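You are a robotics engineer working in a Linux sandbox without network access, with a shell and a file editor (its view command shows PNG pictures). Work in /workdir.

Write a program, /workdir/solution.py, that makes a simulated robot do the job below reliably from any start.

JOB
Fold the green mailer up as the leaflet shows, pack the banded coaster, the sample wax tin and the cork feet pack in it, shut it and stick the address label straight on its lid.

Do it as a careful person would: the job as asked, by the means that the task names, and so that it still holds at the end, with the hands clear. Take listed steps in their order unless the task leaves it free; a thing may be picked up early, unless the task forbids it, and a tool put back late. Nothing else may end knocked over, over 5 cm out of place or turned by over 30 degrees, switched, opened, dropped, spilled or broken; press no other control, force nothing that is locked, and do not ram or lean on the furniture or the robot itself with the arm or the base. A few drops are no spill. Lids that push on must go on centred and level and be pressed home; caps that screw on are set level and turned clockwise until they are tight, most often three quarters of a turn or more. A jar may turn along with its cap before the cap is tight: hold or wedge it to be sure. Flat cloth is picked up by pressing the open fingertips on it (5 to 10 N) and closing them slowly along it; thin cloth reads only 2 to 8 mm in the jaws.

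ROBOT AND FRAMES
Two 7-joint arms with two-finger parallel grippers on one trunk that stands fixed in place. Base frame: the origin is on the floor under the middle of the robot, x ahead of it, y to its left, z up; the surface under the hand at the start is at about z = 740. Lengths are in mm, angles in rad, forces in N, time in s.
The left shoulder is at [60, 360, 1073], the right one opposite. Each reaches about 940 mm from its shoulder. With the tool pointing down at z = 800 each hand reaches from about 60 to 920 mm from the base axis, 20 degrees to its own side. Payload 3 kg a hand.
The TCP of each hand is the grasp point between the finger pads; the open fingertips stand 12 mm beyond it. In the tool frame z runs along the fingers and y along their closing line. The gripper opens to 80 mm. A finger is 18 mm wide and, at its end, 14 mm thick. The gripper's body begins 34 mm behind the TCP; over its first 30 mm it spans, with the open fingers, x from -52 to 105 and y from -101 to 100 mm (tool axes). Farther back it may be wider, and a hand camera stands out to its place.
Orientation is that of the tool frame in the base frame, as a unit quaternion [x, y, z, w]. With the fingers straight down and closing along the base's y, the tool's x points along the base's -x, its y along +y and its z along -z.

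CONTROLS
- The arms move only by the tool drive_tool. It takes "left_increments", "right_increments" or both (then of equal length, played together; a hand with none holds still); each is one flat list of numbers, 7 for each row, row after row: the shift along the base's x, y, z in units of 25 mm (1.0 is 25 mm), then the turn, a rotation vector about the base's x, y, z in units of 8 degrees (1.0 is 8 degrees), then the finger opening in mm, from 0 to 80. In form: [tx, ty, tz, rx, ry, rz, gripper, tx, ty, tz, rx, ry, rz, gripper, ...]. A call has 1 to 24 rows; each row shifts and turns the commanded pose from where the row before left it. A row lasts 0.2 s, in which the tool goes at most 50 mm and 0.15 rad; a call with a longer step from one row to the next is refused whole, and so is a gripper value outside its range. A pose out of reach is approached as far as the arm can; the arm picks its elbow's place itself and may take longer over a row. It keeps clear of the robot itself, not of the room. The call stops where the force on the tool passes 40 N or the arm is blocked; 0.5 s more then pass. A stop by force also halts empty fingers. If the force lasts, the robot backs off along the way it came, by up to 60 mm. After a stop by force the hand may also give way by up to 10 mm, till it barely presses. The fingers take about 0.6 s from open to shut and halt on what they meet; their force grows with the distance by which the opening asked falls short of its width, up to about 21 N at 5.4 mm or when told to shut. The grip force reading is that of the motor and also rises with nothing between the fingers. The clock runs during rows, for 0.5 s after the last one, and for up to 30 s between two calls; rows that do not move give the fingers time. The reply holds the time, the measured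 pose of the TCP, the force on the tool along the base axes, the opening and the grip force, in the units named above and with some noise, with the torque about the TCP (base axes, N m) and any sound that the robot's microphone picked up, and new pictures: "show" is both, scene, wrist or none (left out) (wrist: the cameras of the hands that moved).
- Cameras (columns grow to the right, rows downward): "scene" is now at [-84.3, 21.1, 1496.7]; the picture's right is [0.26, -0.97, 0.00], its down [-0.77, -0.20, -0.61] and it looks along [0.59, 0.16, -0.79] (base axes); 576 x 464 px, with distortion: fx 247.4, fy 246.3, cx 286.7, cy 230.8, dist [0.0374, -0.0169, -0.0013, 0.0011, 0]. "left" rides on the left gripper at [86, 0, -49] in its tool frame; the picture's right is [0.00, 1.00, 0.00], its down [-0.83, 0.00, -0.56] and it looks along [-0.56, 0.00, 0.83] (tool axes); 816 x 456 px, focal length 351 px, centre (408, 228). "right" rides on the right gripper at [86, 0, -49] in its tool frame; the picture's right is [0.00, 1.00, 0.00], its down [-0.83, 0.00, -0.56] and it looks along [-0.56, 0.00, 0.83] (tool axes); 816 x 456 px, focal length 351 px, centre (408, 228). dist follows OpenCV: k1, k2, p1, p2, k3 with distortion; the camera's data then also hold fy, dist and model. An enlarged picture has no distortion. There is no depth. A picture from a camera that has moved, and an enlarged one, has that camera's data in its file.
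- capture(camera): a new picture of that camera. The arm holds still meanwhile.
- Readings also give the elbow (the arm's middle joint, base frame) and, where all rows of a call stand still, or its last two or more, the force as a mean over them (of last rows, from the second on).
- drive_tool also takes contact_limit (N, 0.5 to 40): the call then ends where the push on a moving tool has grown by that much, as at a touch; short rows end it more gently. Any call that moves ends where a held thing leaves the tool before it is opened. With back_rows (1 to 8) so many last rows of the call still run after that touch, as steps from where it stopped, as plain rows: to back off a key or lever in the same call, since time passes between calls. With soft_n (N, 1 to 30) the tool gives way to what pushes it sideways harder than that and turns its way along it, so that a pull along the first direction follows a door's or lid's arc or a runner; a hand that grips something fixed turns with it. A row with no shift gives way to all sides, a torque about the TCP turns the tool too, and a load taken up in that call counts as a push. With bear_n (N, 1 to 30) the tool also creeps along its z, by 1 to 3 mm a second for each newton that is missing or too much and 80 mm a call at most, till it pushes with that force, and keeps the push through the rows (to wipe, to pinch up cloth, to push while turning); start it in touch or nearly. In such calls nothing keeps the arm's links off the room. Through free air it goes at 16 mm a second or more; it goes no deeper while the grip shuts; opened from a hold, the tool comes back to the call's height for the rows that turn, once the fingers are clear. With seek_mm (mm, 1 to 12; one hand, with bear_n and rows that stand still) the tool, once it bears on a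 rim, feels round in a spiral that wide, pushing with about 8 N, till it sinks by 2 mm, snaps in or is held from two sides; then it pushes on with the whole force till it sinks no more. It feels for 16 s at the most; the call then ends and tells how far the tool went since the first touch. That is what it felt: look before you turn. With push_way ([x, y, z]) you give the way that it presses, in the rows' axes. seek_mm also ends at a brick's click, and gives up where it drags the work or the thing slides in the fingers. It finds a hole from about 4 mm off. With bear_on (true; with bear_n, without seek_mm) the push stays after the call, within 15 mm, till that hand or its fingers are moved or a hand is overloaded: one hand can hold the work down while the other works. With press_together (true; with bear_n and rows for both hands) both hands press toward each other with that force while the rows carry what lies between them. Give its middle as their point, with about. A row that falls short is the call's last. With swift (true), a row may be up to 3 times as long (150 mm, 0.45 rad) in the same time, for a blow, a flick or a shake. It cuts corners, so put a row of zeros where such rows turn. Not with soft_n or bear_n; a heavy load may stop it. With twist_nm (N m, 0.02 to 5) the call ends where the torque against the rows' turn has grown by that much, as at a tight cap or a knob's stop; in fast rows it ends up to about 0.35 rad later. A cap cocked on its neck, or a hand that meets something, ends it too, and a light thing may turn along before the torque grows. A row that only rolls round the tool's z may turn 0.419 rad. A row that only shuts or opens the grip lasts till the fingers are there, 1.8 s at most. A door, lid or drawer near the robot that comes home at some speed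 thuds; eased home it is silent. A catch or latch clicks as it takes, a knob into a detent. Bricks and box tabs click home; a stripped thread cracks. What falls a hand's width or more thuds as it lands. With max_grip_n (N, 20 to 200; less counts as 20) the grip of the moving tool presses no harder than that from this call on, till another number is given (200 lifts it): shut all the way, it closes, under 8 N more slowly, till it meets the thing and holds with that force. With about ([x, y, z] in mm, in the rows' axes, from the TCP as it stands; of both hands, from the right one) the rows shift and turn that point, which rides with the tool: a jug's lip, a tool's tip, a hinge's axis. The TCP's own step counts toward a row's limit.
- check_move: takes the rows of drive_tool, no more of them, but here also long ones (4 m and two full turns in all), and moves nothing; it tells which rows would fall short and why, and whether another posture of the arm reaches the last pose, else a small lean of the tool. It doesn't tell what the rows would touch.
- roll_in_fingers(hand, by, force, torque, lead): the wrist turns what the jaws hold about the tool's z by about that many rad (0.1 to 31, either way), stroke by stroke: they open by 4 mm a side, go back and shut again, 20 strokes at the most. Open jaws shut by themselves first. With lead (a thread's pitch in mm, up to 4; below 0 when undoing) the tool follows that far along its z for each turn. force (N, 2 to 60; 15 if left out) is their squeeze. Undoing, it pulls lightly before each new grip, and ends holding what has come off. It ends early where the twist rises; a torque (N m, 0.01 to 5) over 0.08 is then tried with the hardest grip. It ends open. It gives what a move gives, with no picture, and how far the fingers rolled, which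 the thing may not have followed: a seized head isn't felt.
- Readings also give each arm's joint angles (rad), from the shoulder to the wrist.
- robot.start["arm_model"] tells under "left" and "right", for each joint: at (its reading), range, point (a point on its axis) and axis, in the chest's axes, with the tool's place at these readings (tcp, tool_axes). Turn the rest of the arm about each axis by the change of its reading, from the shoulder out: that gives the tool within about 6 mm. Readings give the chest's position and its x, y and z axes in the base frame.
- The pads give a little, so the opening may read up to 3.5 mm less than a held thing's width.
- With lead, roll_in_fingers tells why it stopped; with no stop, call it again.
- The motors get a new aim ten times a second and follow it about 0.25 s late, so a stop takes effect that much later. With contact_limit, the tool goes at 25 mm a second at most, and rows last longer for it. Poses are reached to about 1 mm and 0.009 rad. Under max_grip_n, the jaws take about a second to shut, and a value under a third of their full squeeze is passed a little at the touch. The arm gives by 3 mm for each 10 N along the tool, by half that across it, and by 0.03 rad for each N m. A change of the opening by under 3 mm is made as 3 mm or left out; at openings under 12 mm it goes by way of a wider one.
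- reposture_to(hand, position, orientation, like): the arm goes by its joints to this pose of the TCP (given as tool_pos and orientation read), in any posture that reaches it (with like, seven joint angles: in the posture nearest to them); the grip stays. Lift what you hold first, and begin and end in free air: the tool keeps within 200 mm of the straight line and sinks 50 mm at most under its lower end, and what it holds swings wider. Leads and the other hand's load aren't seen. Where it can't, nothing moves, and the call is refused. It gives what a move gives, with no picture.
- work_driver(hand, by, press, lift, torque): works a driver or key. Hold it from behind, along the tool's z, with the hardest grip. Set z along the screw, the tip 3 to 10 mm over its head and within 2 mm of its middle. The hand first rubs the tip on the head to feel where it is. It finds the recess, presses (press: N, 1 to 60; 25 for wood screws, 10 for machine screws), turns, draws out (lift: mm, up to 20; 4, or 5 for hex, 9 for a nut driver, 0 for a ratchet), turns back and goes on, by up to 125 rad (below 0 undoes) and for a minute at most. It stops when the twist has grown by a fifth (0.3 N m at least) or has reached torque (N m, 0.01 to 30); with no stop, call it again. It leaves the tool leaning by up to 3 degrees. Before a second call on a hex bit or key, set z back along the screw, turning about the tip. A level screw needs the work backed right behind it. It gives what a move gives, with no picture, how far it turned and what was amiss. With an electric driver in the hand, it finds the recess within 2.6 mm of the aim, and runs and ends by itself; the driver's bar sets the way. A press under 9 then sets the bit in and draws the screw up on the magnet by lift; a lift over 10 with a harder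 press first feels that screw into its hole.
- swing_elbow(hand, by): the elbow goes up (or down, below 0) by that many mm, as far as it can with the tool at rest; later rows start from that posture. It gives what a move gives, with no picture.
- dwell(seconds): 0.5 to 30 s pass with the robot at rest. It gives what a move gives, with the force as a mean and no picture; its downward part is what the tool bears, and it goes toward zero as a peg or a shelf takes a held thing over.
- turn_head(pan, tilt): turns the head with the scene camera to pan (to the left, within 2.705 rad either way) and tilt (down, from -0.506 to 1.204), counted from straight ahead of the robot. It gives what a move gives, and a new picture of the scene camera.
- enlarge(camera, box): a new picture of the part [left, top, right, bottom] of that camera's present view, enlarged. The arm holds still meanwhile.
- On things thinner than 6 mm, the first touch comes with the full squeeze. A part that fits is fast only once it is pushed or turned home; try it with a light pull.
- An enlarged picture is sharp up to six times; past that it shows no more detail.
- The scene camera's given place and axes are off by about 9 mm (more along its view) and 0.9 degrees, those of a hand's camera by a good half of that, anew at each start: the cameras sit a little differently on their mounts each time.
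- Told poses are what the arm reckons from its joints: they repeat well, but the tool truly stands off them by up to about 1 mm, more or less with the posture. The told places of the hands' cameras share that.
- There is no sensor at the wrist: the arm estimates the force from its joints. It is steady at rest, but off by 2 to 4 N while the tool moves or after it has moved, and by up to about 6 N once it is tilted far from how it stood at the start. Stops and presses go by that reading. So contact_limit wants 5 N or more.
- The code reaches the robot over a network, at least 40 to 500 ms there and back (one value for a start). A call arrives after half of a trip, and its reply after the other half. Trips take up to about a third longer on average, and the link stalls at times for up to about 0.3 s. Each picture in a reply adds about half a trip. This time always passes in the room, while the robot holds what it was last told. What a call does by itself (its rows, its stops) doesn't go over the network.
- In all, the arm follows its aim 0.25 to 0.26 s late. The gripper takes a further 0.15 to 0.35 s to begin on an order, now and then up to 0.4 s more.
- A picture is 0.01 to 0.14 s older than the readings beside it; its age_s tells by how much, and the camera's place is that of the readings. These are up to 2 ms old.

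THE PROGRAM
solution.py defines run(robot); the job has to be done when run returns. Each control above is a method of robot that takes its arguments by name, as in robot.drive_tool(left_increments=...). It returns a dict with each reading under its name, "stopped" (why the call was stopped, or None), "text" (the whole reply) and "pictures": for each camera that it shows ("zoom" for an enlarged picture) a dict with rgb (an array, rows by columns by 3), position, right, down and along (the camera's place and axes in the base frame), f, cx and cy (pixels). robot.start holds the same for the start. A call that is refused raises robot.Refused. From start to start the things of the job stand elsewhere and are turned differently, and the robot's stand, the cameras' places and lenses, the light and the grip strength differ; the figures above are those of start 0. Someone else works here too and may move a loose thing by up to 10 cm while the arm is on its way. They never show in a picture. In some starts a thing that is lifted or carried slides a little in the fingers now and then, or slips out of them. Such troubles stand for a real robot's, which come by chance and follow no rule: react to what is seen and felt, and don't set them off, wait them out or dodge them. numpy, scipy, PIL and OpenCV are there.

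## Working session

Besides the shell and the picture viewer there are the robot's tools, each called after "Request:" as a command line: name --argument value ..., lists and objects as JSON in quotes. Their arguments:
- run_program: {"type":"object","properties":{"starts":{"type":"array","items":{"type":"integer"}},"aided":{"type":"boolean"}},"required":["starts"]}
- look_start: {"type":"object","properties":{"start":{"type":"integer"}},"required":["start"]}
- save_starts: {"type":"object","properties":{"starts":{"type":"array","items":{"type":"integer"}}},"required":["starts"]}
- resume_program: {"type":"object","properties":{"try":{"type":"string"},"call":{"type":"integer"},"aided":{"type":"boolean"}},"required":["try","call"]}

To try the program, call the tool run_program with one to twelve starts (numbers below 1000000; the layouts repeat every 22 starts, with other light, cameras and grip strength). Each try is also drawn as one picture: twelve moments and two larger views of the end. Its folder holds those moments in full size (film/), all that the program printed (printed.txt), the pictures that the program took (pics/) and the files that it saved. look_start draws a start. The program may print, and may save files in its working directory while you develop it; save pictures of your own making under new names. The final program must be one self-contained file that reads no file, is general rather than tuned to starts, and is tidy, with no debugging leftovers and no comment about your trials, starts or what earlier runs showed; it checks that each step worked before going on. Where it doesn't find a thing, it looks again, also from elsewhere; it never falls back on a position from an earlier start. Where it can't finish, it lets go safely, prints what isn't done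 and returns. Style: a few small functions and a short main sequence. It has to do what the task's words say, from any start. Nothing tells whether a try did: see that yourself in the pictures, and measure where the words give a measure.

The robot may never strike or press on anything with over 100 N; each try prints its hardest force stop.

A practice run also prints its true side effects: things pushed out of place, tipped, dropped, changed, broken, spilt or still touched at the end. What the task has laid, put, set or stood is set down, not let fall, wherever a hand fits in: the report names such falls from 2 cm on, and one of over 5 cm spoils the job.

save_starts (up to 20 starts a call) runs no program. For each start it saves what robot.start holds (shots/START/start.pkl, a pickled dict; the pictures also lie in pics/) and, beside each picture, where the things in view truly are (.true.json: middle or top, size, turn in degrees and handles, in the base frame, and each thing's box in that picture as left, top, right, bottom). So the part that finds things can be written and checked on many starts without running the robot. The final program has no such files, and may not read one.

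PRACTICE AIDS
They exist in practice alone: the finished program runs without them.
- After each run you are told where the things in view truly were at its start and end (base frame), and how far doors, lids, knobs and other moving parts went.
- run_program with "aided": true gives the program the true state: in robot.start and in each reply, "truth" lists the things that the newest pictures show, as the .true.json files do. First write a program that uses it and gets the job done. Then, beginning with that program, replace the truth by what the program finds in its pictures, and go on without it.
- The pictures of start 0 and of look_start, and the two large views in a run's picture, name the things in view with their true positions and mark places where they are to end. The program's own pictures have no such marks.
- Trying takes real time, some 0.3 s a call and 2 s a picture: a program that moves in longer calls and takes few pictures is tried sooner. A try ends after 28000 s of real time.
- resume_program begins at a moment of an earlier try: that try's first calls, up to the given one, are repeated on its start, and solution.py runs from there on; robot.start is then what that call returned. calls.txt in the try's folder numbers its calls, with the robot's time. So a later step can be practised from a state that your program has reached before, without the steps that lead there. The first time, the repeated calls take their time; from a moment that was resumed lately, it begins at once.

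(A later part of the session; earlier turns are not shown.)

```bash
cd /workdir; sed -n 420,810p src/c_steps.py
```

```text
# How high above its foot a thing is gripped, and for each turn of the jaws its width and their opening.
GRIPS = {'coaster': (91, [(0, 12, 48)]),
         'tin': (17, [(turn, 44, 62) for turn in range(-60, 91, 30)]),
         'cork': (17, [(0, 36, 56), (90, 70, 80)])}
Grip = namedtuple('Grip', 'height turn width opening pitch tool')


def grip_poses(place, grip):
    """A pose from which the hand's camera sees the thing, and the pose that takes it."""
    tool = place.turn @ rot(UP, grip.turn) @ grip.tool
    return [(place.origin + (grip.height + 70) * tool[:, 2] / tool[2, 2], tool, grip.opening),
            (place.at((0, 0, grip.height + 20 * abs(tool[2, 1]))), tool, grip.opening)]


def best_grip(rig, eyes, name, place, view):
    """The grip that has room around it and suits the left arm."""
    (height, turns), options = GRIPS[name], []
    tilts = (0, 0), (12, 0), (24, 0), (0, 7), (12, 7), (12, 12), (22, 12)
    for (turn, width, opening), (pitch, roll), camera in product(turns, tilts, (-1, 1)):
        turned = place.moved((0, 0, 0), turn)
        aside = np.sign(turned.local(rig.arms[LEFT].points[1])[0])
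        tool = rot(FRONT, -aside * roll) @ axes(DOWN, vec(0, camera, 0)) @ rot(FRONT, pitch)
        grip = Grip(height, turn, width, opening, pitch, tool)
        look, take = grip_poses(place, grip)
        cost = 0.2 * pitch + 0.6 * roll + width / 4 + (take[1][0, 0] > 0) - 20 * view.bareness(turned, width)
        options.append((cost + max(eyes.crowding(look), eyes.crowding(take)), grip))
    least, best = np.inf, None
    for cost, grip in sorted(options, key=lambda option: option[0]):
        if cost + 7 > least:
            break
        look, take = grip_poses(place, grip)
        cost += rig.cost(LEFT, [raised(look, 80), look, take])
        if cost < least:
            least, best = cost, grip
    if not best or eyes.crowding(grip_poses(place, best)[1]) > 22:
        raise Snag('the %s is out of reach' % name)
    return best


def pick(rig, eyes, name):
    """Take a thing with the left hand; gives the grip."""
    place, view = eyes.find(name)
    grip = best_grip(rig, eyes, name, place, view)
    rig.enter(LEFT, grip_poses(place, grip))
    pose = grip_poses(eyes.refine(name, place), grip)[1]
    rig.go(LEFT, [raised(pose, 50), raised(pose, 30)], 20)
    rig.go(LEFT, [pose], 5, contact_limit=12)
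    rig.go(LEFT, [fingers(0)])
    if not 0.86 * grip.width - 3 < rig.width(LEFT) < grip.width + 3:
        raise Snag('the %s is not in the fingers' % name)
    rig.holding[LEFT], rig.source = True, raised(pose, 0, 0)
    rig.begun.add(name)
    rig.go(LEFT, [raised(pose, 25, 0)], 10)
    rig.go(LEFT, [raised(pose, 180, 0)], 25)
    return grip


def over_mailer(rig, eyes, poses, height, side=LEFT):
    """Bring what the hand holds to the first of poses(box), wherever the mailer is by then."""
    for _ in range(3):
        rig.enter(side, poses(eyes.box), height)
        if eyes.stayed():
            break
    return eyes.box


def set_down(rig, pose):
    """Lower the load to the pose, or till it touches."""
    if rig.width(LEFT) < 6:
        raise Snag('the load has slipped out of the fingers')
    rig.go(LEFT, [raised(pose, 20)], 10, contact_limit=12)
    rig.feel(LEFT, [pose])


def put_coaster(rig, eyes, grip):
    """Stand it on the floor, leaning, and let it down on one finger."""
    foot = vec(47, 5, 2.9)

    def held(box, angle, height=0):
        point = foot + 87 * lean(90 + angle) + 6 * lean(180 + angle) + (0, 0, height)
        position, tool, _ = box.pose(point, lean(angle - 90), FRONT)
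        return position, tool @ rot(FRONT, grip.pitch), 0

    def propped(box):
        stages = (42, 18, 16), (36, 10, 16), (30, 4, 16), (24, 0, 15), (18, 0, 7)
        return [box.tip(foot + 95 * lean(90 + angle) + depth * lean(-outward) + 40 * lean(-90 - outward),
                        lean(-outward), FRONT, 80) for angle, outward, depth in stages]

    box = over_mailer(rig, eyes, lambda box: [held(box, 80, 150), held(box, 66)] + propped(box), CLEAR + 60)
    lower = propped(box)
    away = lower[-1][0] - 10 * box.axes[:, 0], *lower[-1][1:]
    rig.go(LEFT, [held(box, 74, 85)], 15)
    set_down(rig, held(box, 66))
    rig.go(LEFT, [fingers(opening) for opening in (18, 26, 34, 42, 50, 58, 66, 74, 80)])
    rig.go(LEFT, lower + [away], 3)
    rig.go(LEFT, [raised(away, 150)], 20)


def put_flat(rig, eyes, grip):
    """The tin goes on the coaster, the cork feet beside it or, if held by their ends, in front of the tin."""
    point, outward, pitch = {44: ((25, 8, 15), -6, 7), 36: ((-58, 0, 7), 12, 0), 70: ((25, -35, 19), -6, 3)}[grip.width]
    opening = min(80, grip.width + 10)

    def held(box, height, opening=0):
        z, gap = lean(outward), 2 + grip.width / 2 * sin(abs(outward)) + 25 * sin(abs(grip.pitch - pitch))
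        position, tool, _ = box.pose(point + vec(0, 0, height + gap) - 17 * z, z, FRONT)
        return position, tool @ rot(FRONT, pitch), opening

    box = over_mailer(rig, eyes, lambda box: [held(box, 130), held(box, 0)], CLEAR + 25)
    rig.go(LEFT, [held(box, 70)], 20)
    set_down(rig, held(box, 0))
    rig.go(LEFT, [fingers(opening)] + STILL + [held(box, 150, opening)], 20)


def is_packed(rig, eyes, name):
    """Look into the mailer, from a second place if need be."""
    poses = [eyes.box.pose(point, DOWN, FRONT, 80) for point in ((0, 0, 190), (-30, 0, 150))]
    if np.linalg.norm(rig.pose(LEFT)[0] - poses[0][0]) > 150:
        rig.enter(LEFT, poses)
    for pose in poses:
        rig.go(LEFT, [pose] + STILL)
        eyes.locate()
        packed = eyes.lies_inside('lying coaster' if name == 'coaster' else name)
        if packed:
            break
    rig.park(LEFT)
    return packed


def pack(rig, eyes, name, put):
    if name not in rig.begun or not is_packed(rig, eyes, name):
        put(rig, eyes, pick(rig, eyes, name))
        if not is_packed(rig, eyes, name):
            raise Snag('the %s is not in the mailer' % name)


# ---------------------------------------------------------------- the lid

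def wing_pose(box, angle, reach, opening, away=0):
    """From the side: the front fingertip behind the lid's wing, which is folded by this angle."""
    point = vec(92.2 + reach * cos(angle) + 1.5 * sin(angle) + 4.5, 63.8 - reach * sin(angle) + 1.5 * cos(angle), 125)
    point[1] += opening / 2 + 14 * np.clip((105 - angle) / 30, 0, 1)
    return box.tip(point - away * lean(60), lean(60), (1, 0, -1), opening)


def crease_wing(rig, box):
    """Sweep the wing round against the lid and pinch it there, so that it stays square."""
    sweep = [wing_pose(box, *point) for point in
             ((-27, 46, 20), (0, 40, 20), (25, 40, 20), (50, 40, 40), (75, 38, 60), (100, 36, 70), (120, 34, 70))]
    pinch = [wing_pose(box, angle, -21 / cos(angle), 3 - 21 * sin(angle) / cos(angle)) for angle in (130, 140, 150)]
    rig.enter(box.side, sweep)
    rig.go(box.side, sweep[1:], 10)
    rig.go(box.side, pinch[:2] + [raised(pinch[2], 0, 12)] + STILL * 3, 6)
    rig.wait(4)
    rig.go(box.side, [sweep[-1], wing_pose(box, 90, 36, 70), wing_pose(box, 90, 36, 70, 60)], 15)


def tuck_pose(box, lid, tuck, opening=0, away=0):
    """The grip on the tuck flap; lid is the lid's angle over the shut box."""
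    point = LID_CREASE + (58, 0, 0) - 124.4 * along(lid) - (35 + away) * along(lid - tuck)
    return box.pose(point, along(lid - tuck), OUT, opening)


def crease_tuck(rig, box):
    bend = [tuck_pose(box, 90 + 2.5 * k, 17.5 * k) for k in range(1, 7)]
    rig.enter(box.side, [tuck_pose(box, 90, 0, 40, 100), tuck_pose(box, 90, 0, 40)] + bend)
    rig.go(box.side, [tuck_pose(box, 90, 0, 40)], 20)
    grip_card(rig, box.side)
    rig.go(box.side, bend, 12)
    rig.wait(2)
    rig.go(box.side, [tuck_pose(box, 98, 75), tuck_pose(box, 90, 55), fingers(50)] + STILL
           + [tuck_pose(box, 90, 55, 50, 90)], 20)


def vee_pose(box, lid, tuck, dip, depth, slack=0):
    """The crease between lid and tuck flap wedged this deep between the fingertips."""
    rear, fore = dip - lid, lid - tuck + 180 - dip
    back, front = (depth * sin(rear) + 1.45) / cos(rear) + slack, (depth * sin(fore) + 1.45) / cos(fore)
    point = LID_CREASE - 124.4 * along(lid) + depth * along(dip) + (back - front) / 2 * along(dip - 90)
    return box.tip(point, along(dip), OUT, min(80, back + front))


def swing_lid(rig, eyes, start):
    """Fold the tuck flap under and keep it so while the lid swings down from this angle."""
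    box = eyes.box

    def over(shift, height, dip):
        point = LID_CREASE - (124.4 + height) * along(start) + shift * along(start - 90) + 37 * along(dip - 90)
        return box.tip(point, along(dip), OUT, 60)

    near = [over(-40, 55, start), over(-42, 20, start), over(-45, 0, start + 8)]
    swing = [vee_pose(box, start, 104, start + 20, 20, 6), vee_pose(box, start - 2, 114, start + 23, 27)]
    swing += [vee_pose(box, lid, 123, lid + 25, 31) for lid in np.linspace(start - 4, 21, 8)]
    rig.enter(RIGHT, near + swing)
    eyes.recheck()
    rig.go(RIGHT, near, 12)
    rig.go(RIGHT, swing, 8)
    rig.go(RIGHT, [push_pose(box, 21, 62, swing[-1][2]), push_pose(box, 19, 76, 50), push_pose(box, 17)], 5)


def push_pose(box, lid, dip=90, opening=60):
    """The rear fingertip on the lid."""
    point = LID_CREASE - 90 * along(lid) + 1.5 * along(lid - 90) - opening / 2 * along(dip - 90)
    return box.tip(point, along(dip), OUT, opening)


def shut(rig, eyes):
    if eyes.seen['lid', 0] < 60:
        swing_lid(rig, eyes, min(90, 90 - eyes.seen['lid', 0]))
    else:
        rig.enter(RIGHT, [push_pose(eyes.box, 30), push_pose(eyes.box, 0)])
    rig.go(RIGHT, [push_pose(eyes.box, 1)], 4)
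    rig.press(RIGHT, 12)
    gap = rig.pose(RIGHT)[0][2] - push_pose(eyes.box, 0)[0][2]
    rig.go(RIGHT, [push_pose(eyes.box, 30)], 6)
    rig.park(RIGHT)
    eyes.locate(lid=91, tuck=89)
    eyes.demand(lid=86, tuck=80)
    if gap > 0:
        raise Snag('the lid does not go home')


def crease_lid(rig, eyes, side, tuck):
    """Crease this side's wing, and the tuck flap too if asked, while the other hand holds the box."""
    if not tuck:
        eyes.chart()
    u = 52 if tuck else 75
    hold_front(rig, eyes, -side, 90, u)
    if not tuck:
        eyes.locate()
        shift_mailer(rig, eyes, -side, CREASING)
    box = eyes.locate().on(side)
    crease_wing(rig, box)
    if tuck:
        crease_tuck(rig, box)
    rig.park(side)
    if tuck:
        box = shift_mailer(rig, eyes, -side, SHUTTING)
    rig.go(-side, [fingers(36)] + STILL)
    rig.go(-side, [box.on(-side).tip((u, v, z), DOWN, OUT) for v, z in ((-64, 73), (-124, 78))], 20)
    rig.park(-side)
    eyes.locate(side, wing=91, tuck=56 * tuck)
    eyes.demand(side, wing=84, tuck=35 if tuck else -20)


# ---------------------------------------------------------------- the label

Pinch = namedtuple('Pinch', 'side dip skew')


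def pinch_pose(frame, pinch, point, dip, opening, away=0):
    """From the front and askew, with the jaws closing on the faces of a sheet that dips along v."""
    skew = rot(along(dip - 90), pinch.skew)
    return frame.on(pinch.side).tip(point - away * skew @ along(dip), skew @ along(dip), -skew @ OUT, opening)


def peel_poses(feeder, pinch):
    """Up to the end that stands out of the feeder, and away with it."""
    stages = (0, 36, 40), (0, 36, 0), (15, 0, 0), (50, 0, 0), (150, 0, 0)
    return [pinch_pose(feeder, pinch, vec(0, -45 + min(8, height / 6), 80 + height), pinch.dip, opening, away)
            for height, opening, away in stages]


def label_pose(box, pinch, slope, height=0, opening=0, back=0):
    """The label's far end at the back of the lid, and its near end in the fingers."""
    chord = 102 - max(0, 46 - slope) ** 2 / 400
    return pinch_pose(box, pinch, (0, 57 - back, 69 + height) - chord * along(slope), 52, opening)


def take_label(rig, eyes):
    """Peel it off with the hand and at the slant that suit best; gives that pinch."""
    def cost(pinch):
        poses = peel_poses(feeder, pinch)
        habit = 0.15 * pinch.dip - 0.1 * pinch.skew + 10 * pinch.side + 15 * (pinch in rig.begun)
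        return habit + rig.cost(pinch.side, poses[-1:] + poses[:2])

    feeder, _ = eyes.find('label')
    pinch = min(map(Pinch._make, product(HAND, (38, 45, 52), (14, 22, 30))), key=cost)
    poses = peel_poses(feeder, pinch)
    rig.begun.add(pinch)
    rig.rise(-pinch.side, CLEAR + 170)
    rig.enter(pinch.side, poses[:2])
    rig.go(pinch.side, poses[1:2], 10)
    rig.go(pinch.side, [fingers(0)] + STILL)
    rig.go(pinch.side, poses[2:4], 6)
    rig.go(pinch.side, poses[4:], 15)
    if rig.width(pinch.side) < 0.1:
        raise Snag('the label is not in the fingers')
    return pinch


def lay_label(rig, eyes, pinch):
    """Touch the far end down, lay the rest toward the front and let go while the other hand holds it."""
    side = pinch.side
    box = over_mailer(rig, eyes, lambda box: [label_pose(box, pinch, 59, 50), label_pose(box, pinch, 12)], CLEAR, side)
    rig.go(side, [label_pose(box, pinch, 59, 10)], 20)
    rig.go(side, [label_pose(box, pinch, slope) for slope in (59, 54, 46, 36, 26, 18, 13)], 5)
    rig.enter(-side, [box.on(-side).tip((15, 40, 79), (-0.6, -0.3, -1), OUT, 0)])
    rig.press(-side, 6, bear_on=True)
    rig.go(side, [label_pose(box, pinch, 13, 0, 6), label_pose(box, pinch, 13, 5, 16)] + STILL
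           + [label_pose(box, pinch, 13, 5, 16, 35)], 3)
    rig.park(side)
    rig.park(-side)


def stick_label(rig, eyes):
    if not eyes.label_on_lid():
        lay_label(rig, eyes, take_label(rig, eyes))
    if not eyes.label_on_lid():
        raise Snag('the label is not on the lid')


def smooth_label(rig, eyes):
    def dab(v, height):
        return eyes.box.tip((0, v, 68 + height), DOWN, FRONT, 24)

    rig.enter(RIGHT, [dab(48, 10), dab(-48, 10)])
    for v in np.linspace(48, -48, 6):
        rig.go(RIGHT, [dab(v, 10), dab(v, 6)], 10)
        rig.press(RIGHT, 8)
        rig.aim[RIGHT] = rig.pose(RIGHT)
        rig.go(RIGHT, [dab(v, 14)], 10)
    rig.park(RIGHT)
    offset = eyes.label_on_lid()
    if not offset or abs(offset[1]) > 12 or abs(offset[2]) > 8:
        raise Snag('the label does not lie straight on the lid')


STEPS = [
    ('find the blank', survey),
    ('raise the front and the back wall', raise_walls),
    ('fold the left ears in', fold_ears, LEFT, -172),
    ('fold the right ears in', fold_ears, RIGHT, HEEL),
    ('crease the right flap', crease_flap, RIGHT),
    ('roll the right wall over', close_side, RIGHT, first_wall),
    ('roll the left wall over', close_side, LEFT, second_wall),
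    ('pack the coaster', pack, 'coaster', put_coaster),
    ('pack the tin', pack, 'tin', put_flat),
    ('pack the cork feet', pack, 'cork', put_flat),
    ('fold the left wing in', crease_lid, LEFT, False),
    ('fold the right wing and the tuck flap in', crease_lid, RIGHT, True),
    ('shut the lid', shut),
    ('stick the label on', stick_label),
    ('press the label down', smooth_label)]


def let_go(rig):
    """Put back what is carried, open both hands, draw them back along the fingers and park them."""
    if rig.source and rig.holding[LEFT] and rig.width(LEFT) > 6:
        rig.enter(LEFT, [raised(rig.source, 40)])
        rig.feel(LEFT, [rig.source])
    rig.source = None
    for side in HAND:
        position, tool = rig.aim[side] = rig.pose(side)
        if position[2] < CLEAR - 50:
            opening = min(80, rig.width(side) + 14)
            rig.go(side, [fingers(opening)] + STILL + [(position - 60 * tool[:, 2], None, None)], 15)
            rig.rise(side)
    for side in HAND:
        rig.park(side)


def attempt(rig, eyes, step, details):
    """Do a step; if it goes wrong, let go, look again and begin it anew."""
    for again in range(5):
        try:
            if again:
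                let_go(rig)
                if step is not survey:
                    eyes.locate()
            step(rig, eyes, *details)
            return True
        except (Snag, rig.robot.Refused) as snag:
            print('Trouble:', snag)
    return False


def run(robot):
    rig = Rig(robot)
    eyes = Eyes(rig)
    for number, (_, step, *details) in enumerate(STEPS):
        if not attempt(rig, eyes, step, details):
            with suppress(Snag, robot.Refused):
                let_go(rig)
            print('Not done:', '; '.join(task for task, *_ in STEPS[number:]))
            return
```

```bash
cd /workdir; cat src/b_model.py; cat src/b_eyes.py
```

```text
# ---------------------------------------------------------------- shapes

# Each panel of the blank with its parent and its outline, which begins and ends on its crease.
SPINE = {
    'base': (None, [(-103.2, 63.8), (-103.2, -63.8)]),
    'front': ('base', [(-100.5, -63.8), (-100.5, -130.2), (-10.5, -130.2), (-6, -121.5)]),
    'back': (None, [(100.5, 63.8), (100.5, 131.7)]),
    'lid': ('back', [(92.3, 131.7), (92.3, 256.1)]),
    'tuck': ('lid', [(87.5, 256.1), (87.5, 298), (80, 312), (66, 317.5)])}
EAR = [(99.8, 67.5), (157, 67.5), (159.8, 70.5), (159.8, 113), (135, 126), (99.8, 128.5)]
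FLAPS = {
    'front_ear': ('front', [(u, -v) for u, v in EAR[::-1]]),
    'back_ear': ('back', EAR),
    'outer': ('base', [(103.2, -65.5), (170.2, -65.5), (170.2, 65.5), (103.2, 65.5)]),
    'top': ('outer', [(170.2, -61.5), (177.2, -61.5), (177.2, 61.5), (170.2, 61.5)]),
    'inner': ('top', [(177.2, -61.5), (242.3, -58.5), (243.2, -40), (242, 0), (243.2, 40), (242.3, 58.5),
                      (177.2, 61.5)]),
    'wing': ('lid', [(92.2, 134), (105, 137), (120, 146), (135, 163), (150, 188), (150, 229), (92.2, 250)])}


def mirrored(outline):
    return [(-u, v) for u, v in outline[::-1]]


def part(name, side):
    return name, side * (name in FLAPS)


PANELS = {(name, 0): ((parent, 0), half + mirrored(half)) for name, (parent, half) in SPINE.items()}
PANELS.update({(name, side): (part(parent, side), outline if side == RIGHT else mirrored(outline))
               for side in HAND for name, (parent, outline) in FLAPS.items()})


def mailer_faces(box, angles):
    """Both faces of each panel, counterclockwise as seen from outside the card."""
    moves, faces = {}, []
    for key, (parent, outline) in PANELS.items():
        points = np.c_[outline, [1.45] * len(outline)]
        turn, shift = moves.get(parent, (box.turn, box.origin))
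        spin = rot(points[0] - points[-1], angles.get(key, 0))
        turn, shift = moves[key] = turn @ spin, shift + turn @ (points[0] - spin @ points[0])
        points = points @ turn.T + shift
        faces += [points + 1.45 * turn[:, 2], points[::-1] - 1.45 * turn[:, 2]]
    return faces


def mailer_outline(box, angles, count):
    """So many points on each edge of the card."""
    return np.vstack([np.linspace(face, np.roll(face, 1, 0), count, False).reshape(-1, 3)
                      for face in mailer_faces(box, angles)[::2]])


def block(width, depth, half_height, lift=0):
    corners = vec((1, -1, 0), (1, 1, 0), (-1, 1, 0), (-1, -1, 0)) * (width / 2, depth / 2, 0) + (0, 0, lift)
    low, high = corners - (0, 0, half_height), corners + (0, 0, half_height)
    return [high] + [vec(low[k - 1], low[k], high[k], high[k - 1]) for k in range(4)]


def disc(radius):
    return [radius * vec(*[(cos(angle), sin(angle), 0) for angle in range(0, 360, 15)])]


# Points on the gripper's body, its camera and the wrist, in the tool's axes.
HULL = vec(*[(x, y, z) for x, z in ((-24, -35), (24, -35), (-32, -100), (32, -100)) for y in range(-100, 101, 25)],
           (-53, 0, -47), (70, 0, -49), (110, 0, -49), (110, 0, -88), (-55, 0, -200), (55, 0, -200))

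# What a thing looks like: the image that shows it, layers of (shade, faces) round a plane at a height, the half size
# and the blur of its drawing, how far it may be turned, the least match, and the least x at which it may stand.
Look = namedtuple('Look', 'image layers height size blur swing least front', defaults=(0, 0, 0))
LOOKS = {
    'coaster': Look('dark', [(1, block(60, 80, 8)), (0, block(12, 95, 41.5, 49.5))], 8, 62, 15, 45, 0.55),
    'lying coaster': Look('plain', [(1, block(95, 95, 6))], 6, 62, 20, 45, 0.5),
    'tin': Look('gleam', [(0.6, disc(22.3)), (-0.5, disc(19.5))], 16, 30, 4.5, 0, 0.42),
    'cork': Look('red', [(1, block(36, 70, 8))], 8, 50, 20, 90, 0.55),
    'label': Look('white', [(1, block(76, 114, 0))], 75, 78, 20, 45, 0.76)}


# ---------------------------------------------------------------- room on the table

CELL = 4
GRID = np.dstack([*np.mgrid[100:1000:CELL, -700:700:CELL], np.full((225, 350), TABLE)])

# The x of the table's front and back edge, and how far each spot is from anything and from anything tall.
Table = namedtuple('Table', 'front back room headroom')

# What a piece of work asks of the mailer's place: the margin from its middle to the table's edge, points (u, v)
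# with nothing and with nothing tall on them, and how near to a side's shoulder and how far points (0, v) may be.
Needs = namedtuple('Needs', 'margin bare low reaches')
ROLLING = Needs(50, [(243, 90), (243, 115), (205, 140), (165, 170)], [(0, 0)],
                [(RIGHT, -194, 450, 900), (RIGHT, 245, 0, 770), (LEFT, 270, 0, 800), (LEFT, 0, 420, 900)])
WALLING = Needs(100, [(255, 0), (270, 65), (230, 100), (190, 135)], [(0, 0)],
                [(LEFT, 0, 520, 630), (RIGHT, 0, 520, 630)])
CREASING = Needs(85, list(product((185, 230, 278), (40, 85, 125))), [(170, 168), (260, 168), (330, 78), (410, 58)],
                 [(LEFT, 0, 460, 630), (RIGHT, 0, 520, 680)])
SHUTTING = Needs(100, [(150, 100), (120, 150)], [(175, 65)], [(LEFT, 0, 560, 650), (RIGHT, 0, 530, 630)])


def tidied(shares, holes, specks):
    """A mask of the cells, without holes and specks of these sizes."""
    mask = cv2.morphologyEx(np.uint8(shares > 0.5), cv2.MORPH_CLOSE, np.ones(holes))
    return cv2.morphologyEx(mask, cv2.MORPH_OPEN, np.ones(specks))


def clearance(free):
    """How far each spot is from the nearest one that is not free; below zero within those."""
    return CELL * (cv2.distanceTransform(free, cv2.DIST_L2, 5) - cv2.distanceTransform(1 - free, cv2.DIST_L2, 5))


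def best_place(table, box, angles, needs):
    """A place about square to the robot that meets the needs, with room for the card on the way there."""
    def spots(points, share=1):
        x, y, yaw = (start + share * (options - start)).T
        u, v = points[:, :1], points[:, 1:2]
        return np.dstack([x + u * cos(yaw) - v * sin(yaw), y + u * sin(yaw) + v * cos(yaw)])

    def lack(gap, points, share=1, room=table.room):
        return np.maximum(0, gap - View.sample(room, (spots(points, share) - GRID[0, 0, :2])[..., ::-1] / CELL).min(0))

    card = mailer_outline(Frame(np.zeros(3), np.eye(3)), angles, 4)
    card, start = card[card[:, 2] < 90], np.r_[box.origin[:2], box.yaw]
    options = np.mgrid[0:221:10, -140:141:10, -102:-65:3].reshape(3, -1).T + (table.front + needs.margin, start[1], 0)
    cost = (lack(40, card) / 22) ** 2 + (lack(15, vec(*needs.bare)) / 10) ** 2
    cost += (lack(20, vec(*needs.low), room=table.headroom) / 7) ** 2
    cost += sum((lack(12, card, share) / 2.5) ** 2 for share in (0.25, 0.5, 0.75, 1))
    cost += ((options[:, 2] + 90) / 7) ** 2 + (np.linalg.norm((options - start)[:, :2], axis=1) / 150) ** 2
    for side, v, least, most in needs.reaches:
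        reach = np.linalg.norm(spots(vec((0, v)))[0] - (60, -360 * side), axis=1)
        cost += (np.maximum(0, least - reach) / 22) ** 2 + (np.maximum(0, reach - most) / 12) ** 2
    return Frame.flat(*options[cost.argmin()])


# ---------------------------------------------------------------- pictures

WOOD = vec(156, 126, 88)


class View:
    """A picture; errors holds each camera's shift (mm) and turn (degrees) off its told place."""

    def __init__(self, picture, camera, errors):
        self.camera, self.errors, self.focus = camera, errors, picture['f']
        self.position, self.middle = vec(*picture['position']), vec(picture['cx'], picture['cy'])
        self.axes = np.column_stack([picture['right'], picture['down'], picture['along']])
        rgb = cv2.GaussianBlur(picture['rgb'].astype(np.float32), (0, 0), 0.8) + 6
        red, green, blue = rgb.transpose(2, 0, 1)
        table = (red > 1.05 * green) & (red < 1.55 * green) & (red > 1.4 * blue) & (red > 80)
        if table.mean() > 0.05:
            red, green, blue = (rgb * WOOD / np.median(rgb[table], axis=0)).transpose(2, 0, 1)
        tint, warmth = np.log(green / red), np.log(red / blue)
        self.level = green - red
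        self.gleam = np.log(blue / WOOD[2])
        self.green = (tint > 0.2) & (green > blue + 2)
        self.plain = tint < 0.1
        self.wood = (abs(tint + 0.25) < 0.17) & (warmth > 0.36)
        self.red = (tint < -0.62) & (red > 70)
        self.dark = (warmth + red / 300 < 0.68) & (red < 105) & ~self.green
        self.white = (blue > 125) & ~self.green

    def local(self, points):
        error = self.errors[self.camera]
        turn = self.axes @ Rotation.from_rotvec(error[3:], degrees=True).as_matrix()
        return (points - self.position - self.axes @ error[:3]) @ turn

    def flatten(self, local):
        return self.middle + self.focus * local[..., :2] / np.maximum(local[..., 2:], 5)

    def project(self, points):
        return self.flatten(self.local(points))

    def shows(self, face):
        corners = self.local(face)
        return corners[:, 2].min() > 15 and np.cross(corners, np.roll(corners, -1, 0)).sum(0) @ corners[0] < 0

    def silhouette(self, faces):
        mask = np.zeros(self.level.shape, np.uint8)
        for face in filter(self.shows, faces):
            cv2.fillPoly(mask, [np.int32(self.project(face) * 8)], 1, shift=3)
        return mask

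    def misfit(self, faces):
        """How far (mm2) the card reaches out of the faces, and the table into them."""
        scale, mask = self.focus / self.local(faces[0][0])[2], self.silhouette(faces)
        margin, area = np.ones((2 * int(3 * scale) + 1,) * 2), 0
        for colour, own in ((self.green, mask), (self.wood, 1 - mask)):
            patches = cv2.morphologyEx(np.uint8(colour), cv2.MORPH_OPEN, margin)
            pieces = cv2.connectedComponents(patches)[1]
            area += (np.isin(pieces, np.unique(pieces[own & patches > 0])) & (cv2.dilate(own, margin) == 0)).sum()
        return area / scale ** 2

    @staticmethod
    def sample(image, pixels):
        return cv2.remap(image.astype(np.float32), pixels.astype(np.float32), None, cv2.INTER_LINEAR)

    def bareness(self, place, width):
        """The share of bare table on both sides of a thing of this width."""
        spots = np.dstack(np.meshgrid(np.outer((-1, 1), width / 2 + vec(16, 24, 32)), (-18, 0, 18), 16))
        return self.sample(self.wood, self.project(place.at(spots))).mean()

    def edges(self, faces, reach):
        """Where green meets wood near the outline of the faces.

        Gives the points of the outline as blends of the corners, and for each its pixel and normal.
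        """
        corners, blends, first = np.vstack(faces), [], 0
        for face in faces:
            for k in range(len(face) * self.shows(face)):
                count = int(np.linalg.norm(face[k] - face[k - 1]) / 6)
                blends += [(first + (k - 1) % len(face), first + k, (n + 0.5) / count) for n in range(count)]
            first += len(face)
        start, end, share = np.array(blends + [(0, 1, 0)]).T
        blends = np.zeros((len(share), len(corners)))
        blends[range(len(share)), start.astype(int)], blends[range(len(share)), end.astype(int)] = 1 - share, share
        local, flat = self.local(blends @ corners), self.project(corners)
        pixels, scale = self.flatten(local), self.focus / np.maximum(local[:, 2:], 15)
        normals = (flat[end.astype(int)] - flat[start.astype(int)])[:, ::-1] * (-1, 1)
        normals /= np.linalg.norm(normals, axis=1, keepdims=True) + 1e-6
        steps = np.arange(-reach - 4, reach + 4.1, 0.5)
        lines = pixels[:, None] + (normals * scale)[:, None] * steps[:, None]
        covered = self.sample(self.silhouette(faces), lines)
        level, green, wood = (self.sample(image, lines) for image in (self.level, self.green, self.wood))
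        drop = (level[:, :-4] - level[:, 4:])[:, 6:-6]
        best = (drop * green[:, 2:-14] * wood[:, 14:-2] / (1 + (steps[8:-8] / reach) ** 2)).argmax(1) + 8
        rows = np.arange(len(best))[:, None]
        near = best[:, None] + np.arange(-6, 7)
        profile = level[rows, near]
        inside = np.clip((profile - profile[:, -1:]) / np.maximum(profile[:, :1] - profile[:, -1:], 1), 0, 1)
        offset = steps[best] + 0.5 * (inside.sum(1) - 6.5)
        good = (green[rows, near[:, :1]] * wood[rows, near[:, -1:]] > 0.5).all(1) \
            & (covered[:, (steps > 3) & (steps < 5)].max(1) < 0.5) & (covered[:, steps == -3][:, 0] > 0.5)
        return blends[good], (pixels + normals * scale * offset[:, None])[good], (normals / scale)[good]


def fit_mailer(views, box, angles, loose=(), calibrate=False):
    """The place and the crease angles, and the cameras' errors if asked, that put the outline on the edges."""
    errors = views[0].errors
    guess = np.r_[box.origin[:2], box.yaw, [angles[key] for key in PANELS]]
    spread = np.r_[10, 10, 3, [0.01 if calibrate else 2 if key in loose else 0.8 if angles[key] else 0.4 for key in PANELS]]
    if calibrate:
        guess = np.r_[guess, np.zeros(18)]
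        spread = np.r_[spread, 3, 3, 6, 0.3, 0.3, 0.3, [1.5, 1.5, 4, 0.15, 0.15, 0.15] * 2]

    def faces(numbers):
        if calibrate:
            errors.update(zip(('scene', 'left', 'right'), numbers[-18:].reshape(3, 6)))
        return mailer_faces(Frame.flat(*numbers[:3]), dict(zip(PANELS, numbers[3:])))

    def misses(numbers):
        corners = np.vstack(faces(numbers))
        return np.concatenate([((view.project(blends @ corners) - pixels) * normals).sum(1)
                               for view, (blends, pixels, normals) in zip(views, edges)])

    numbers = guess.copy()
    for reach in (14, 10, 6, 4, 3, 2):
        edges = [view.edges(faces(numbers), reach) for view in views]
        miss = misses(numbers)
        rates = np.column_stack([(misses(numbers + step) - miss) / 0.01 for step in 0.01 * np.diag(spread)])
        change = np.zeros(len(numbers))
        for _ in range(6):
            weights = 1 / (1 + ((miss + rates @ change) / (0.25 * reach)) ** 2)
            normal = (rates.T * weights) @ rates + np.eye(len(numbers))
            change = -np.linalg.solve(normal, (rates.T * weights) @ miss + (numbers - guess) / spread)
        numbers = numbers + change * spread
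    faces(numbers)
    return Frame.flat(*numbers[:3]), dict(zip(PANELS, numbers[3:]))


def search(view, look, place, turns, reach, step):
    """The place near a given one where a thing's drawing matches the picture best, both cast on its plane."""
    def contrast(picture):
        return picture - cv2.GaussianBlur(picture, (0, 0), look.blur / step)

    inner, outer = int(look.size / step), int((look.size + reach) / step)
    grid = np.dstack([*np.mgrid[-outer:outer + 1, -outer:outer + 1] * step, np.zeros((2 * outer + 1,) * 2)])
    plan = contrast(view.sample(getattr(view, look.image), view.project(place.at(grid))))
    plan[::2] += 0.02  # a faint grain keeps blank parts from matching by chance
    shifts, eye, found = grid[inner:-inner, inner:-inner], place.local(view.position), []
    allowed = place.at(shifts)[..., 0] > look.front
    for turn in turns:
        drawing = np.zeros((6 * inner + 3,) * 2, np.float32)
        for shade, faces in look.layers:
            for face in faces:
                rays = face @ rot(UP, turn).T - eye
                cast = eye - rays * eye[2] / np.minimum(rays[:, 2:], -20)
                cv2.fillPoly(drawing, [np.int32(np.round(3 * (cast[:, 1::-1] / step + inner) + 1))], shade)
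        pattern = contrast(cv2.resize(drawing, (2 * inner + 1,) * 2, interpolation=cv2.INTER_AREA))
        _, score, _, (column, row) = cv2.minMaxLoc(cv2.matchTemplate(plan, pattern, cv2.TM_CCOEFF_NORMED) * allowed)
        found.append((score, turn, shifts[row, column]))
    score, turn, shift = max(found, key=lambda item: item[0])
    return place.moved(shift, turn), score


def spot(view, look, place, reach):
    """Where near this place a loose thing stands in a picture, and how well it matches (up to 1)."""
    place, swing = place.moved((0, 0, look.height)), look.swing

    def match(guess, reach, step, notch):
        turns = notch * np.arange(-(swing // notch), swing // notch + 1)
        return search(view, look, guess, turns, reach, step)

    tall = look.layers[-1][1][0][0, 2]
    count = int(reach * tall / np.linalg.norm(view.position - place.origin) / 10) + 1
    tiles = (np.arange(count) * 2 + 1) * reach / count - reach
    place, score = max((match(place.moved((u, v, 0)), reach / count + 3, 1.5, 9) for u in tiles for v in tiles),
                       key=lambda item: item[1])
    for step, notch in ((1.5, 4), (1, 1.5), (0.7, 0.5)):
        swing = min(swing, 4 * notch)
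        place, score = match(place, 10 * step, step, notch)
    return place.moved((0, 0, -look.height)), score


class Eyes:
    """Keeps track of the mailer and finds the loose things."""

    def __init__(self, rig):
        self.rig, self.robot = rig, rig.robot
        self.errors = {camera: np.zeros(6) for camera in ('scene', 'left', 'right')}
        self.wide = View(self.robot.turn_head(pan=0.05, tilt=0.92)['pictures']['scene'], 'scene', self.errors)
        self.box, self.angles, self.seen = None, dict.fromkeys(PANELS, 0), {}
        self.table, self.misled = None, []

    def overview(self, middle, radius):
        """An enlarged picture of the scene camera."""
        ring = self.wide.project(middle + disc(radius)[0])
        window = np.clip([ring.min(0), ring.max(0)], 0, self.wide.level.shape[::-1])
        reply = self.robot.enlarge(camera='scene', box=window.astype(int).ravel().tolist())
        return View(reply['pictures']['zoom'], 'scene', self.errors)

    def closeup(self, side):
        return View(self.robot.capture(camera=HAND[side])['pictures'][HAND[side]], HAND[side], self.errors)

    def seek(self, view, place, reach, swing):
        """The mailer's rough place, and how well it matches."""
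        shape = mailer_faces(Frame(np.zeros(3), np.eye(3)), self.angles)
        return search(view, Look('green', [(1, shape)], 0, 340, 60), place, range(-swing, swing + 1, 5), reach, 5)

    def calibrate(self, views):
        """Find the cameras' errors on the flat blank, from a scene picture and some of the hands."""
        told = self.box
        box = fit_mailer(views[1:], self.seek(views[1], told, 50, 0)[0], self.angles)[0]
        true, seen = views[0].local(box.origin), views[0].local(told.origin)
        right, down = np.degrees(true[:2] / true[2] - seen[:2] / seen[2])
        self.errors['scene'] = vec(0, 0, 0, -down, right, 0)
        self.box = fit_mailer(views, box, self.angles, calibrate=True)[0]

    def sweep(self, view, box):
        """Crease angles that explain the picture better, found by changing one crease after another."""
        @lru_cache(None)
        def cost(angles):
            return view.misfit(mailer_faces(box, dict(zip(PANELS, angles)))) + 3 * abs(angles - start).sum()

        def bent(angles, k):
            def best(options):
                return min(((*angles[:k], angle, *angles[k + 1:]) for angle in options), key=cost)

            return best(best([angles[k], *range(-12, 121, 12)])[k] + vec(0, -4, 4))

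        start = vec(*self.angles.values())
        beam = [tuple(start)]
        for _ in range(5):
            last, beam = beam, sorted({bent(angles, k) for angles in beam for k in range(len(start))}, key=cost)[:3]
            if beam == last or view.misfit(mailer_faces(box, dict(zip(PANELS, beam[0])))) < 200:
                break
        return dict(zip(PANELS, beam[0]))

    def locate(self, side=RIGHT, **angles):
        """Measure the mailer anew; the angles are those expected of the creases that were worked."""
        angles = {part(name, side): angle for name, angle in angles.items()}
        self.angles.update(angles)
        views = [self.overview(self.box.at((0, 70, 30)), 330)]
        views += [self.closeup(hand) for hand in HAND if self.rig.pose(hand)[0][2] < 1000]
        fits, guess = [], (self.box, self.angles)
        for stage in range(4):
            fit = fit_mailer(views, *guess, angles)
            fits += [(views[0].misfit(mailer_faces(*option)) + bias, option) for option, bias in ((fit, 0), (guess, 200))]
            misfit, (box, fitted) = min(fits, key=lambda item: item[0])
            if misfit < 300 or stage == 3:
                break
            if stage == 1:
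                guess = self.seek(views[0], self.seek(views[0], box, 130, 30)[0], 30, 5)[0], self.angles
            else:
                box = fit[0] if stage else box
                guess = box, self.sweep(views[0], box)
        self.box, self.seen = box, fitted
        changed = [key for key in PANELS if len(views) == 1 and abs(fitted[key] - self.angles[key]) > 10]
        self.angles.update({key: fitted[key] for key in changed + [key for key in angles if angles[key] % 90]})
        if misfit > 3000:
            raise Snag('the mailer does not look as it should')
        return box

    def demand(self, side=RIGHT, **least):
        for name, angle in least.items():
            if self.seen[part(name, side)] < angle:
                raise Snag('the %s is not folded far enough' % name.replace('_', ' '))

    def stayed(self):
        """Whether the mailer is still where it was."""
        before, corners = self.box, vec((-100, -64, 0), (100, 64, 0))
        return np.linalg.norm(self.locate().at(corners) - before.at(corners), axis=1).max() < 6

    def recheck(self):
        if not self.stayed():
            raise Snag('the mailer has moved')

    def find(self, name):
        """Search the table for a loose thing; gives its place and the picture.

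        The scene camera looks first and then a hand's, unless the scene camera has misled twice.
        """
        look, doubt = LOOKS[name]._replace(front=self.table.front + 10), self.misled.count(name) > 1
        areas = [Frame.flat(540, y, -90) for y in (330, 0, -330)]
        for close, area in product((doubt, not doubt), areas[::-1] if name == 'label' else areas):
            if close:
                side = LEFT if area.origin[1] >= 0 else RIGHT
                self.rig.enter(side, [area.pose((0, -20, 340), DOWN, FRONT)])
                view = self.closeup(side)
                self.rig.park(side)
            else:
                view = self.overview(area.at((0, 0, look.height)), 380)
            place, score = spot(view, look, area, 380)
            if score > look.least:
                return place, view
        raise Snag('the %s was not found' % name)

    def refine(self, name, place):
        """The thing's place as the left hand sees it from nearby."""
        look = LOOKS[name]
        found, score = spot(self.closeup(LEFT), look._replace(swing=min(18, look.swing)), place, 20)
        if score < look.least + 0.08:
            self.misled.append(name)
            raise Snag('the %s is not where it was' % name)
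        return found

    def lies_inside(self, name):
        """Whether the left hand sees the thing on the mailer's floor or on the coaster."""
        look, view = LOOKS[name], self.closeup(LEFT)
        for level in (3, 15):
            found, score = spot(view, look, self.box.moved((0, 0, level)), 75)
            if score > look.least - 0.08 and (abs(self.box.local(found.origin)[:2]) < (85, 50)).all():
                return True
        return False

    def label_on_lid(self):
        """The label's u, v and turn, if it lies on the lid."""
        box, look = self.locate(), LOOKS['label']._replace(height=68, swing=27)
        found, score = spot(self.overview(box.at((0, 0, 68)), 160), look, box, 40)
        return (*box.local(found.origin)[:2], found.yaw - box.yaw) if score > look.least - 0.1 else None

    def measure_table(self, view):
        """Its edges, and the leaflet on it, from a scene picture of the flat blank."""
        pixels, (x, y, _) = view.project(GRID), self.box.origin
        top = tidied(view.sample(view.wood | view.green, pixels), (3, 3), (5, 5))[:, abs(GRID[0, :, 1] - y - 80) < 200]
        xs = GRID[:, :1, 0]
        front = np.clip(np.median((xs * (top == 0) * (xs < x - 100)).max(0)), x - 200, x - 130)
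        back = np.clip(np.median((xs * top).max(0)), x + 300, x + 480)
        tall = tidied(view.sample(view.white, pixels), (15, 15), (1, 41)) * (xs > x)
        self.table = Table(front, back, np.ones(tall.shape), clearance(1 - tall))

    def chart(self, names=()):
        """Map how far each spot of the table is from these loose things and from all that is not table."""
        view = self.overview(self.box.at((0, 70, 0)), 520)
        if not self.table:
            self.measure_table(view)
        pixels = view.project(GRID)
        free = tidied(view.sample(view.wood | view.green, pixels), (3, 3), (1, 1))
        hidden = view.sample(view.silhouette(mailer_faces(self.box, self.angles)), pixels)
        hidden = cv2.dilate(hidden, np.ones((5, 5))) > 0
        free[hidden] = self.table.room[hidden] > 0
        free[GRID[..., 0] < self.table.front + 15] = 1
        for name in names:
            with suppress(Snag):
                spots, corners = self.find(name)[0].local(GRID), LOOKS[name].layers[0][1][0]
                free[(abs(spots) < abs(corners).max(0))[..., :2].all(2)] = 0
        self.table = self.table._replace(room=clearance(free))

    def crowding(self, pose):
        """How much too near a hand that comes down to this pose gets to the wall and to the mailer."""
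        hand, card = pose[0] + HULL @ pose[1].T, mailer_outline(self.box, self.angles, 10)
        gaps = np.linalg.norm(card[:, None, :2] - hand[:, :2], axis=2)[card[:, 2:] > hand[:, 2] - 8]
        return max(0, hand[:, 0].max() - self.table.back + 4) + 25 - gaps.min(initial=25)


def survey(rig, eyes):
    """Find the flat blank, and look at it with both hands to learn how the cameras truly sit."""
    for side in HAND:
        rig.park(side)
    for error in eyes.errors.values():
        error[:] = 0
    middle = Frame.flat(480, 40, -90)
    views = [eyes.overview(middle.at((0, 90, 0)), 460)]
    box, score = eyes.seek(views[0], middle, 220, 45)
    if score < 0.55:
        raise Snag('the blank was not found')
    eyes.box = box = fit_mailer(views, box, eyes.angles)[0]
    for side in HAND:
        poses = [box.on(side).pose(point, DOWN, camera, 80) for point, camera in
                 (((150, -20, 200), FRONT), ((-50, -20, 200), FRONT), ((70, 130, 190), OUT), ((80, -40, 120), OUT))]
        rig.enter(side, poses)
        for pose in poses:
            rig.go(side, [pose] + STILL)
            views.append(eyes.closeup(side))
        rig.park(side)
    eyes.recheck()
    eyes.calibrate(views)
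```

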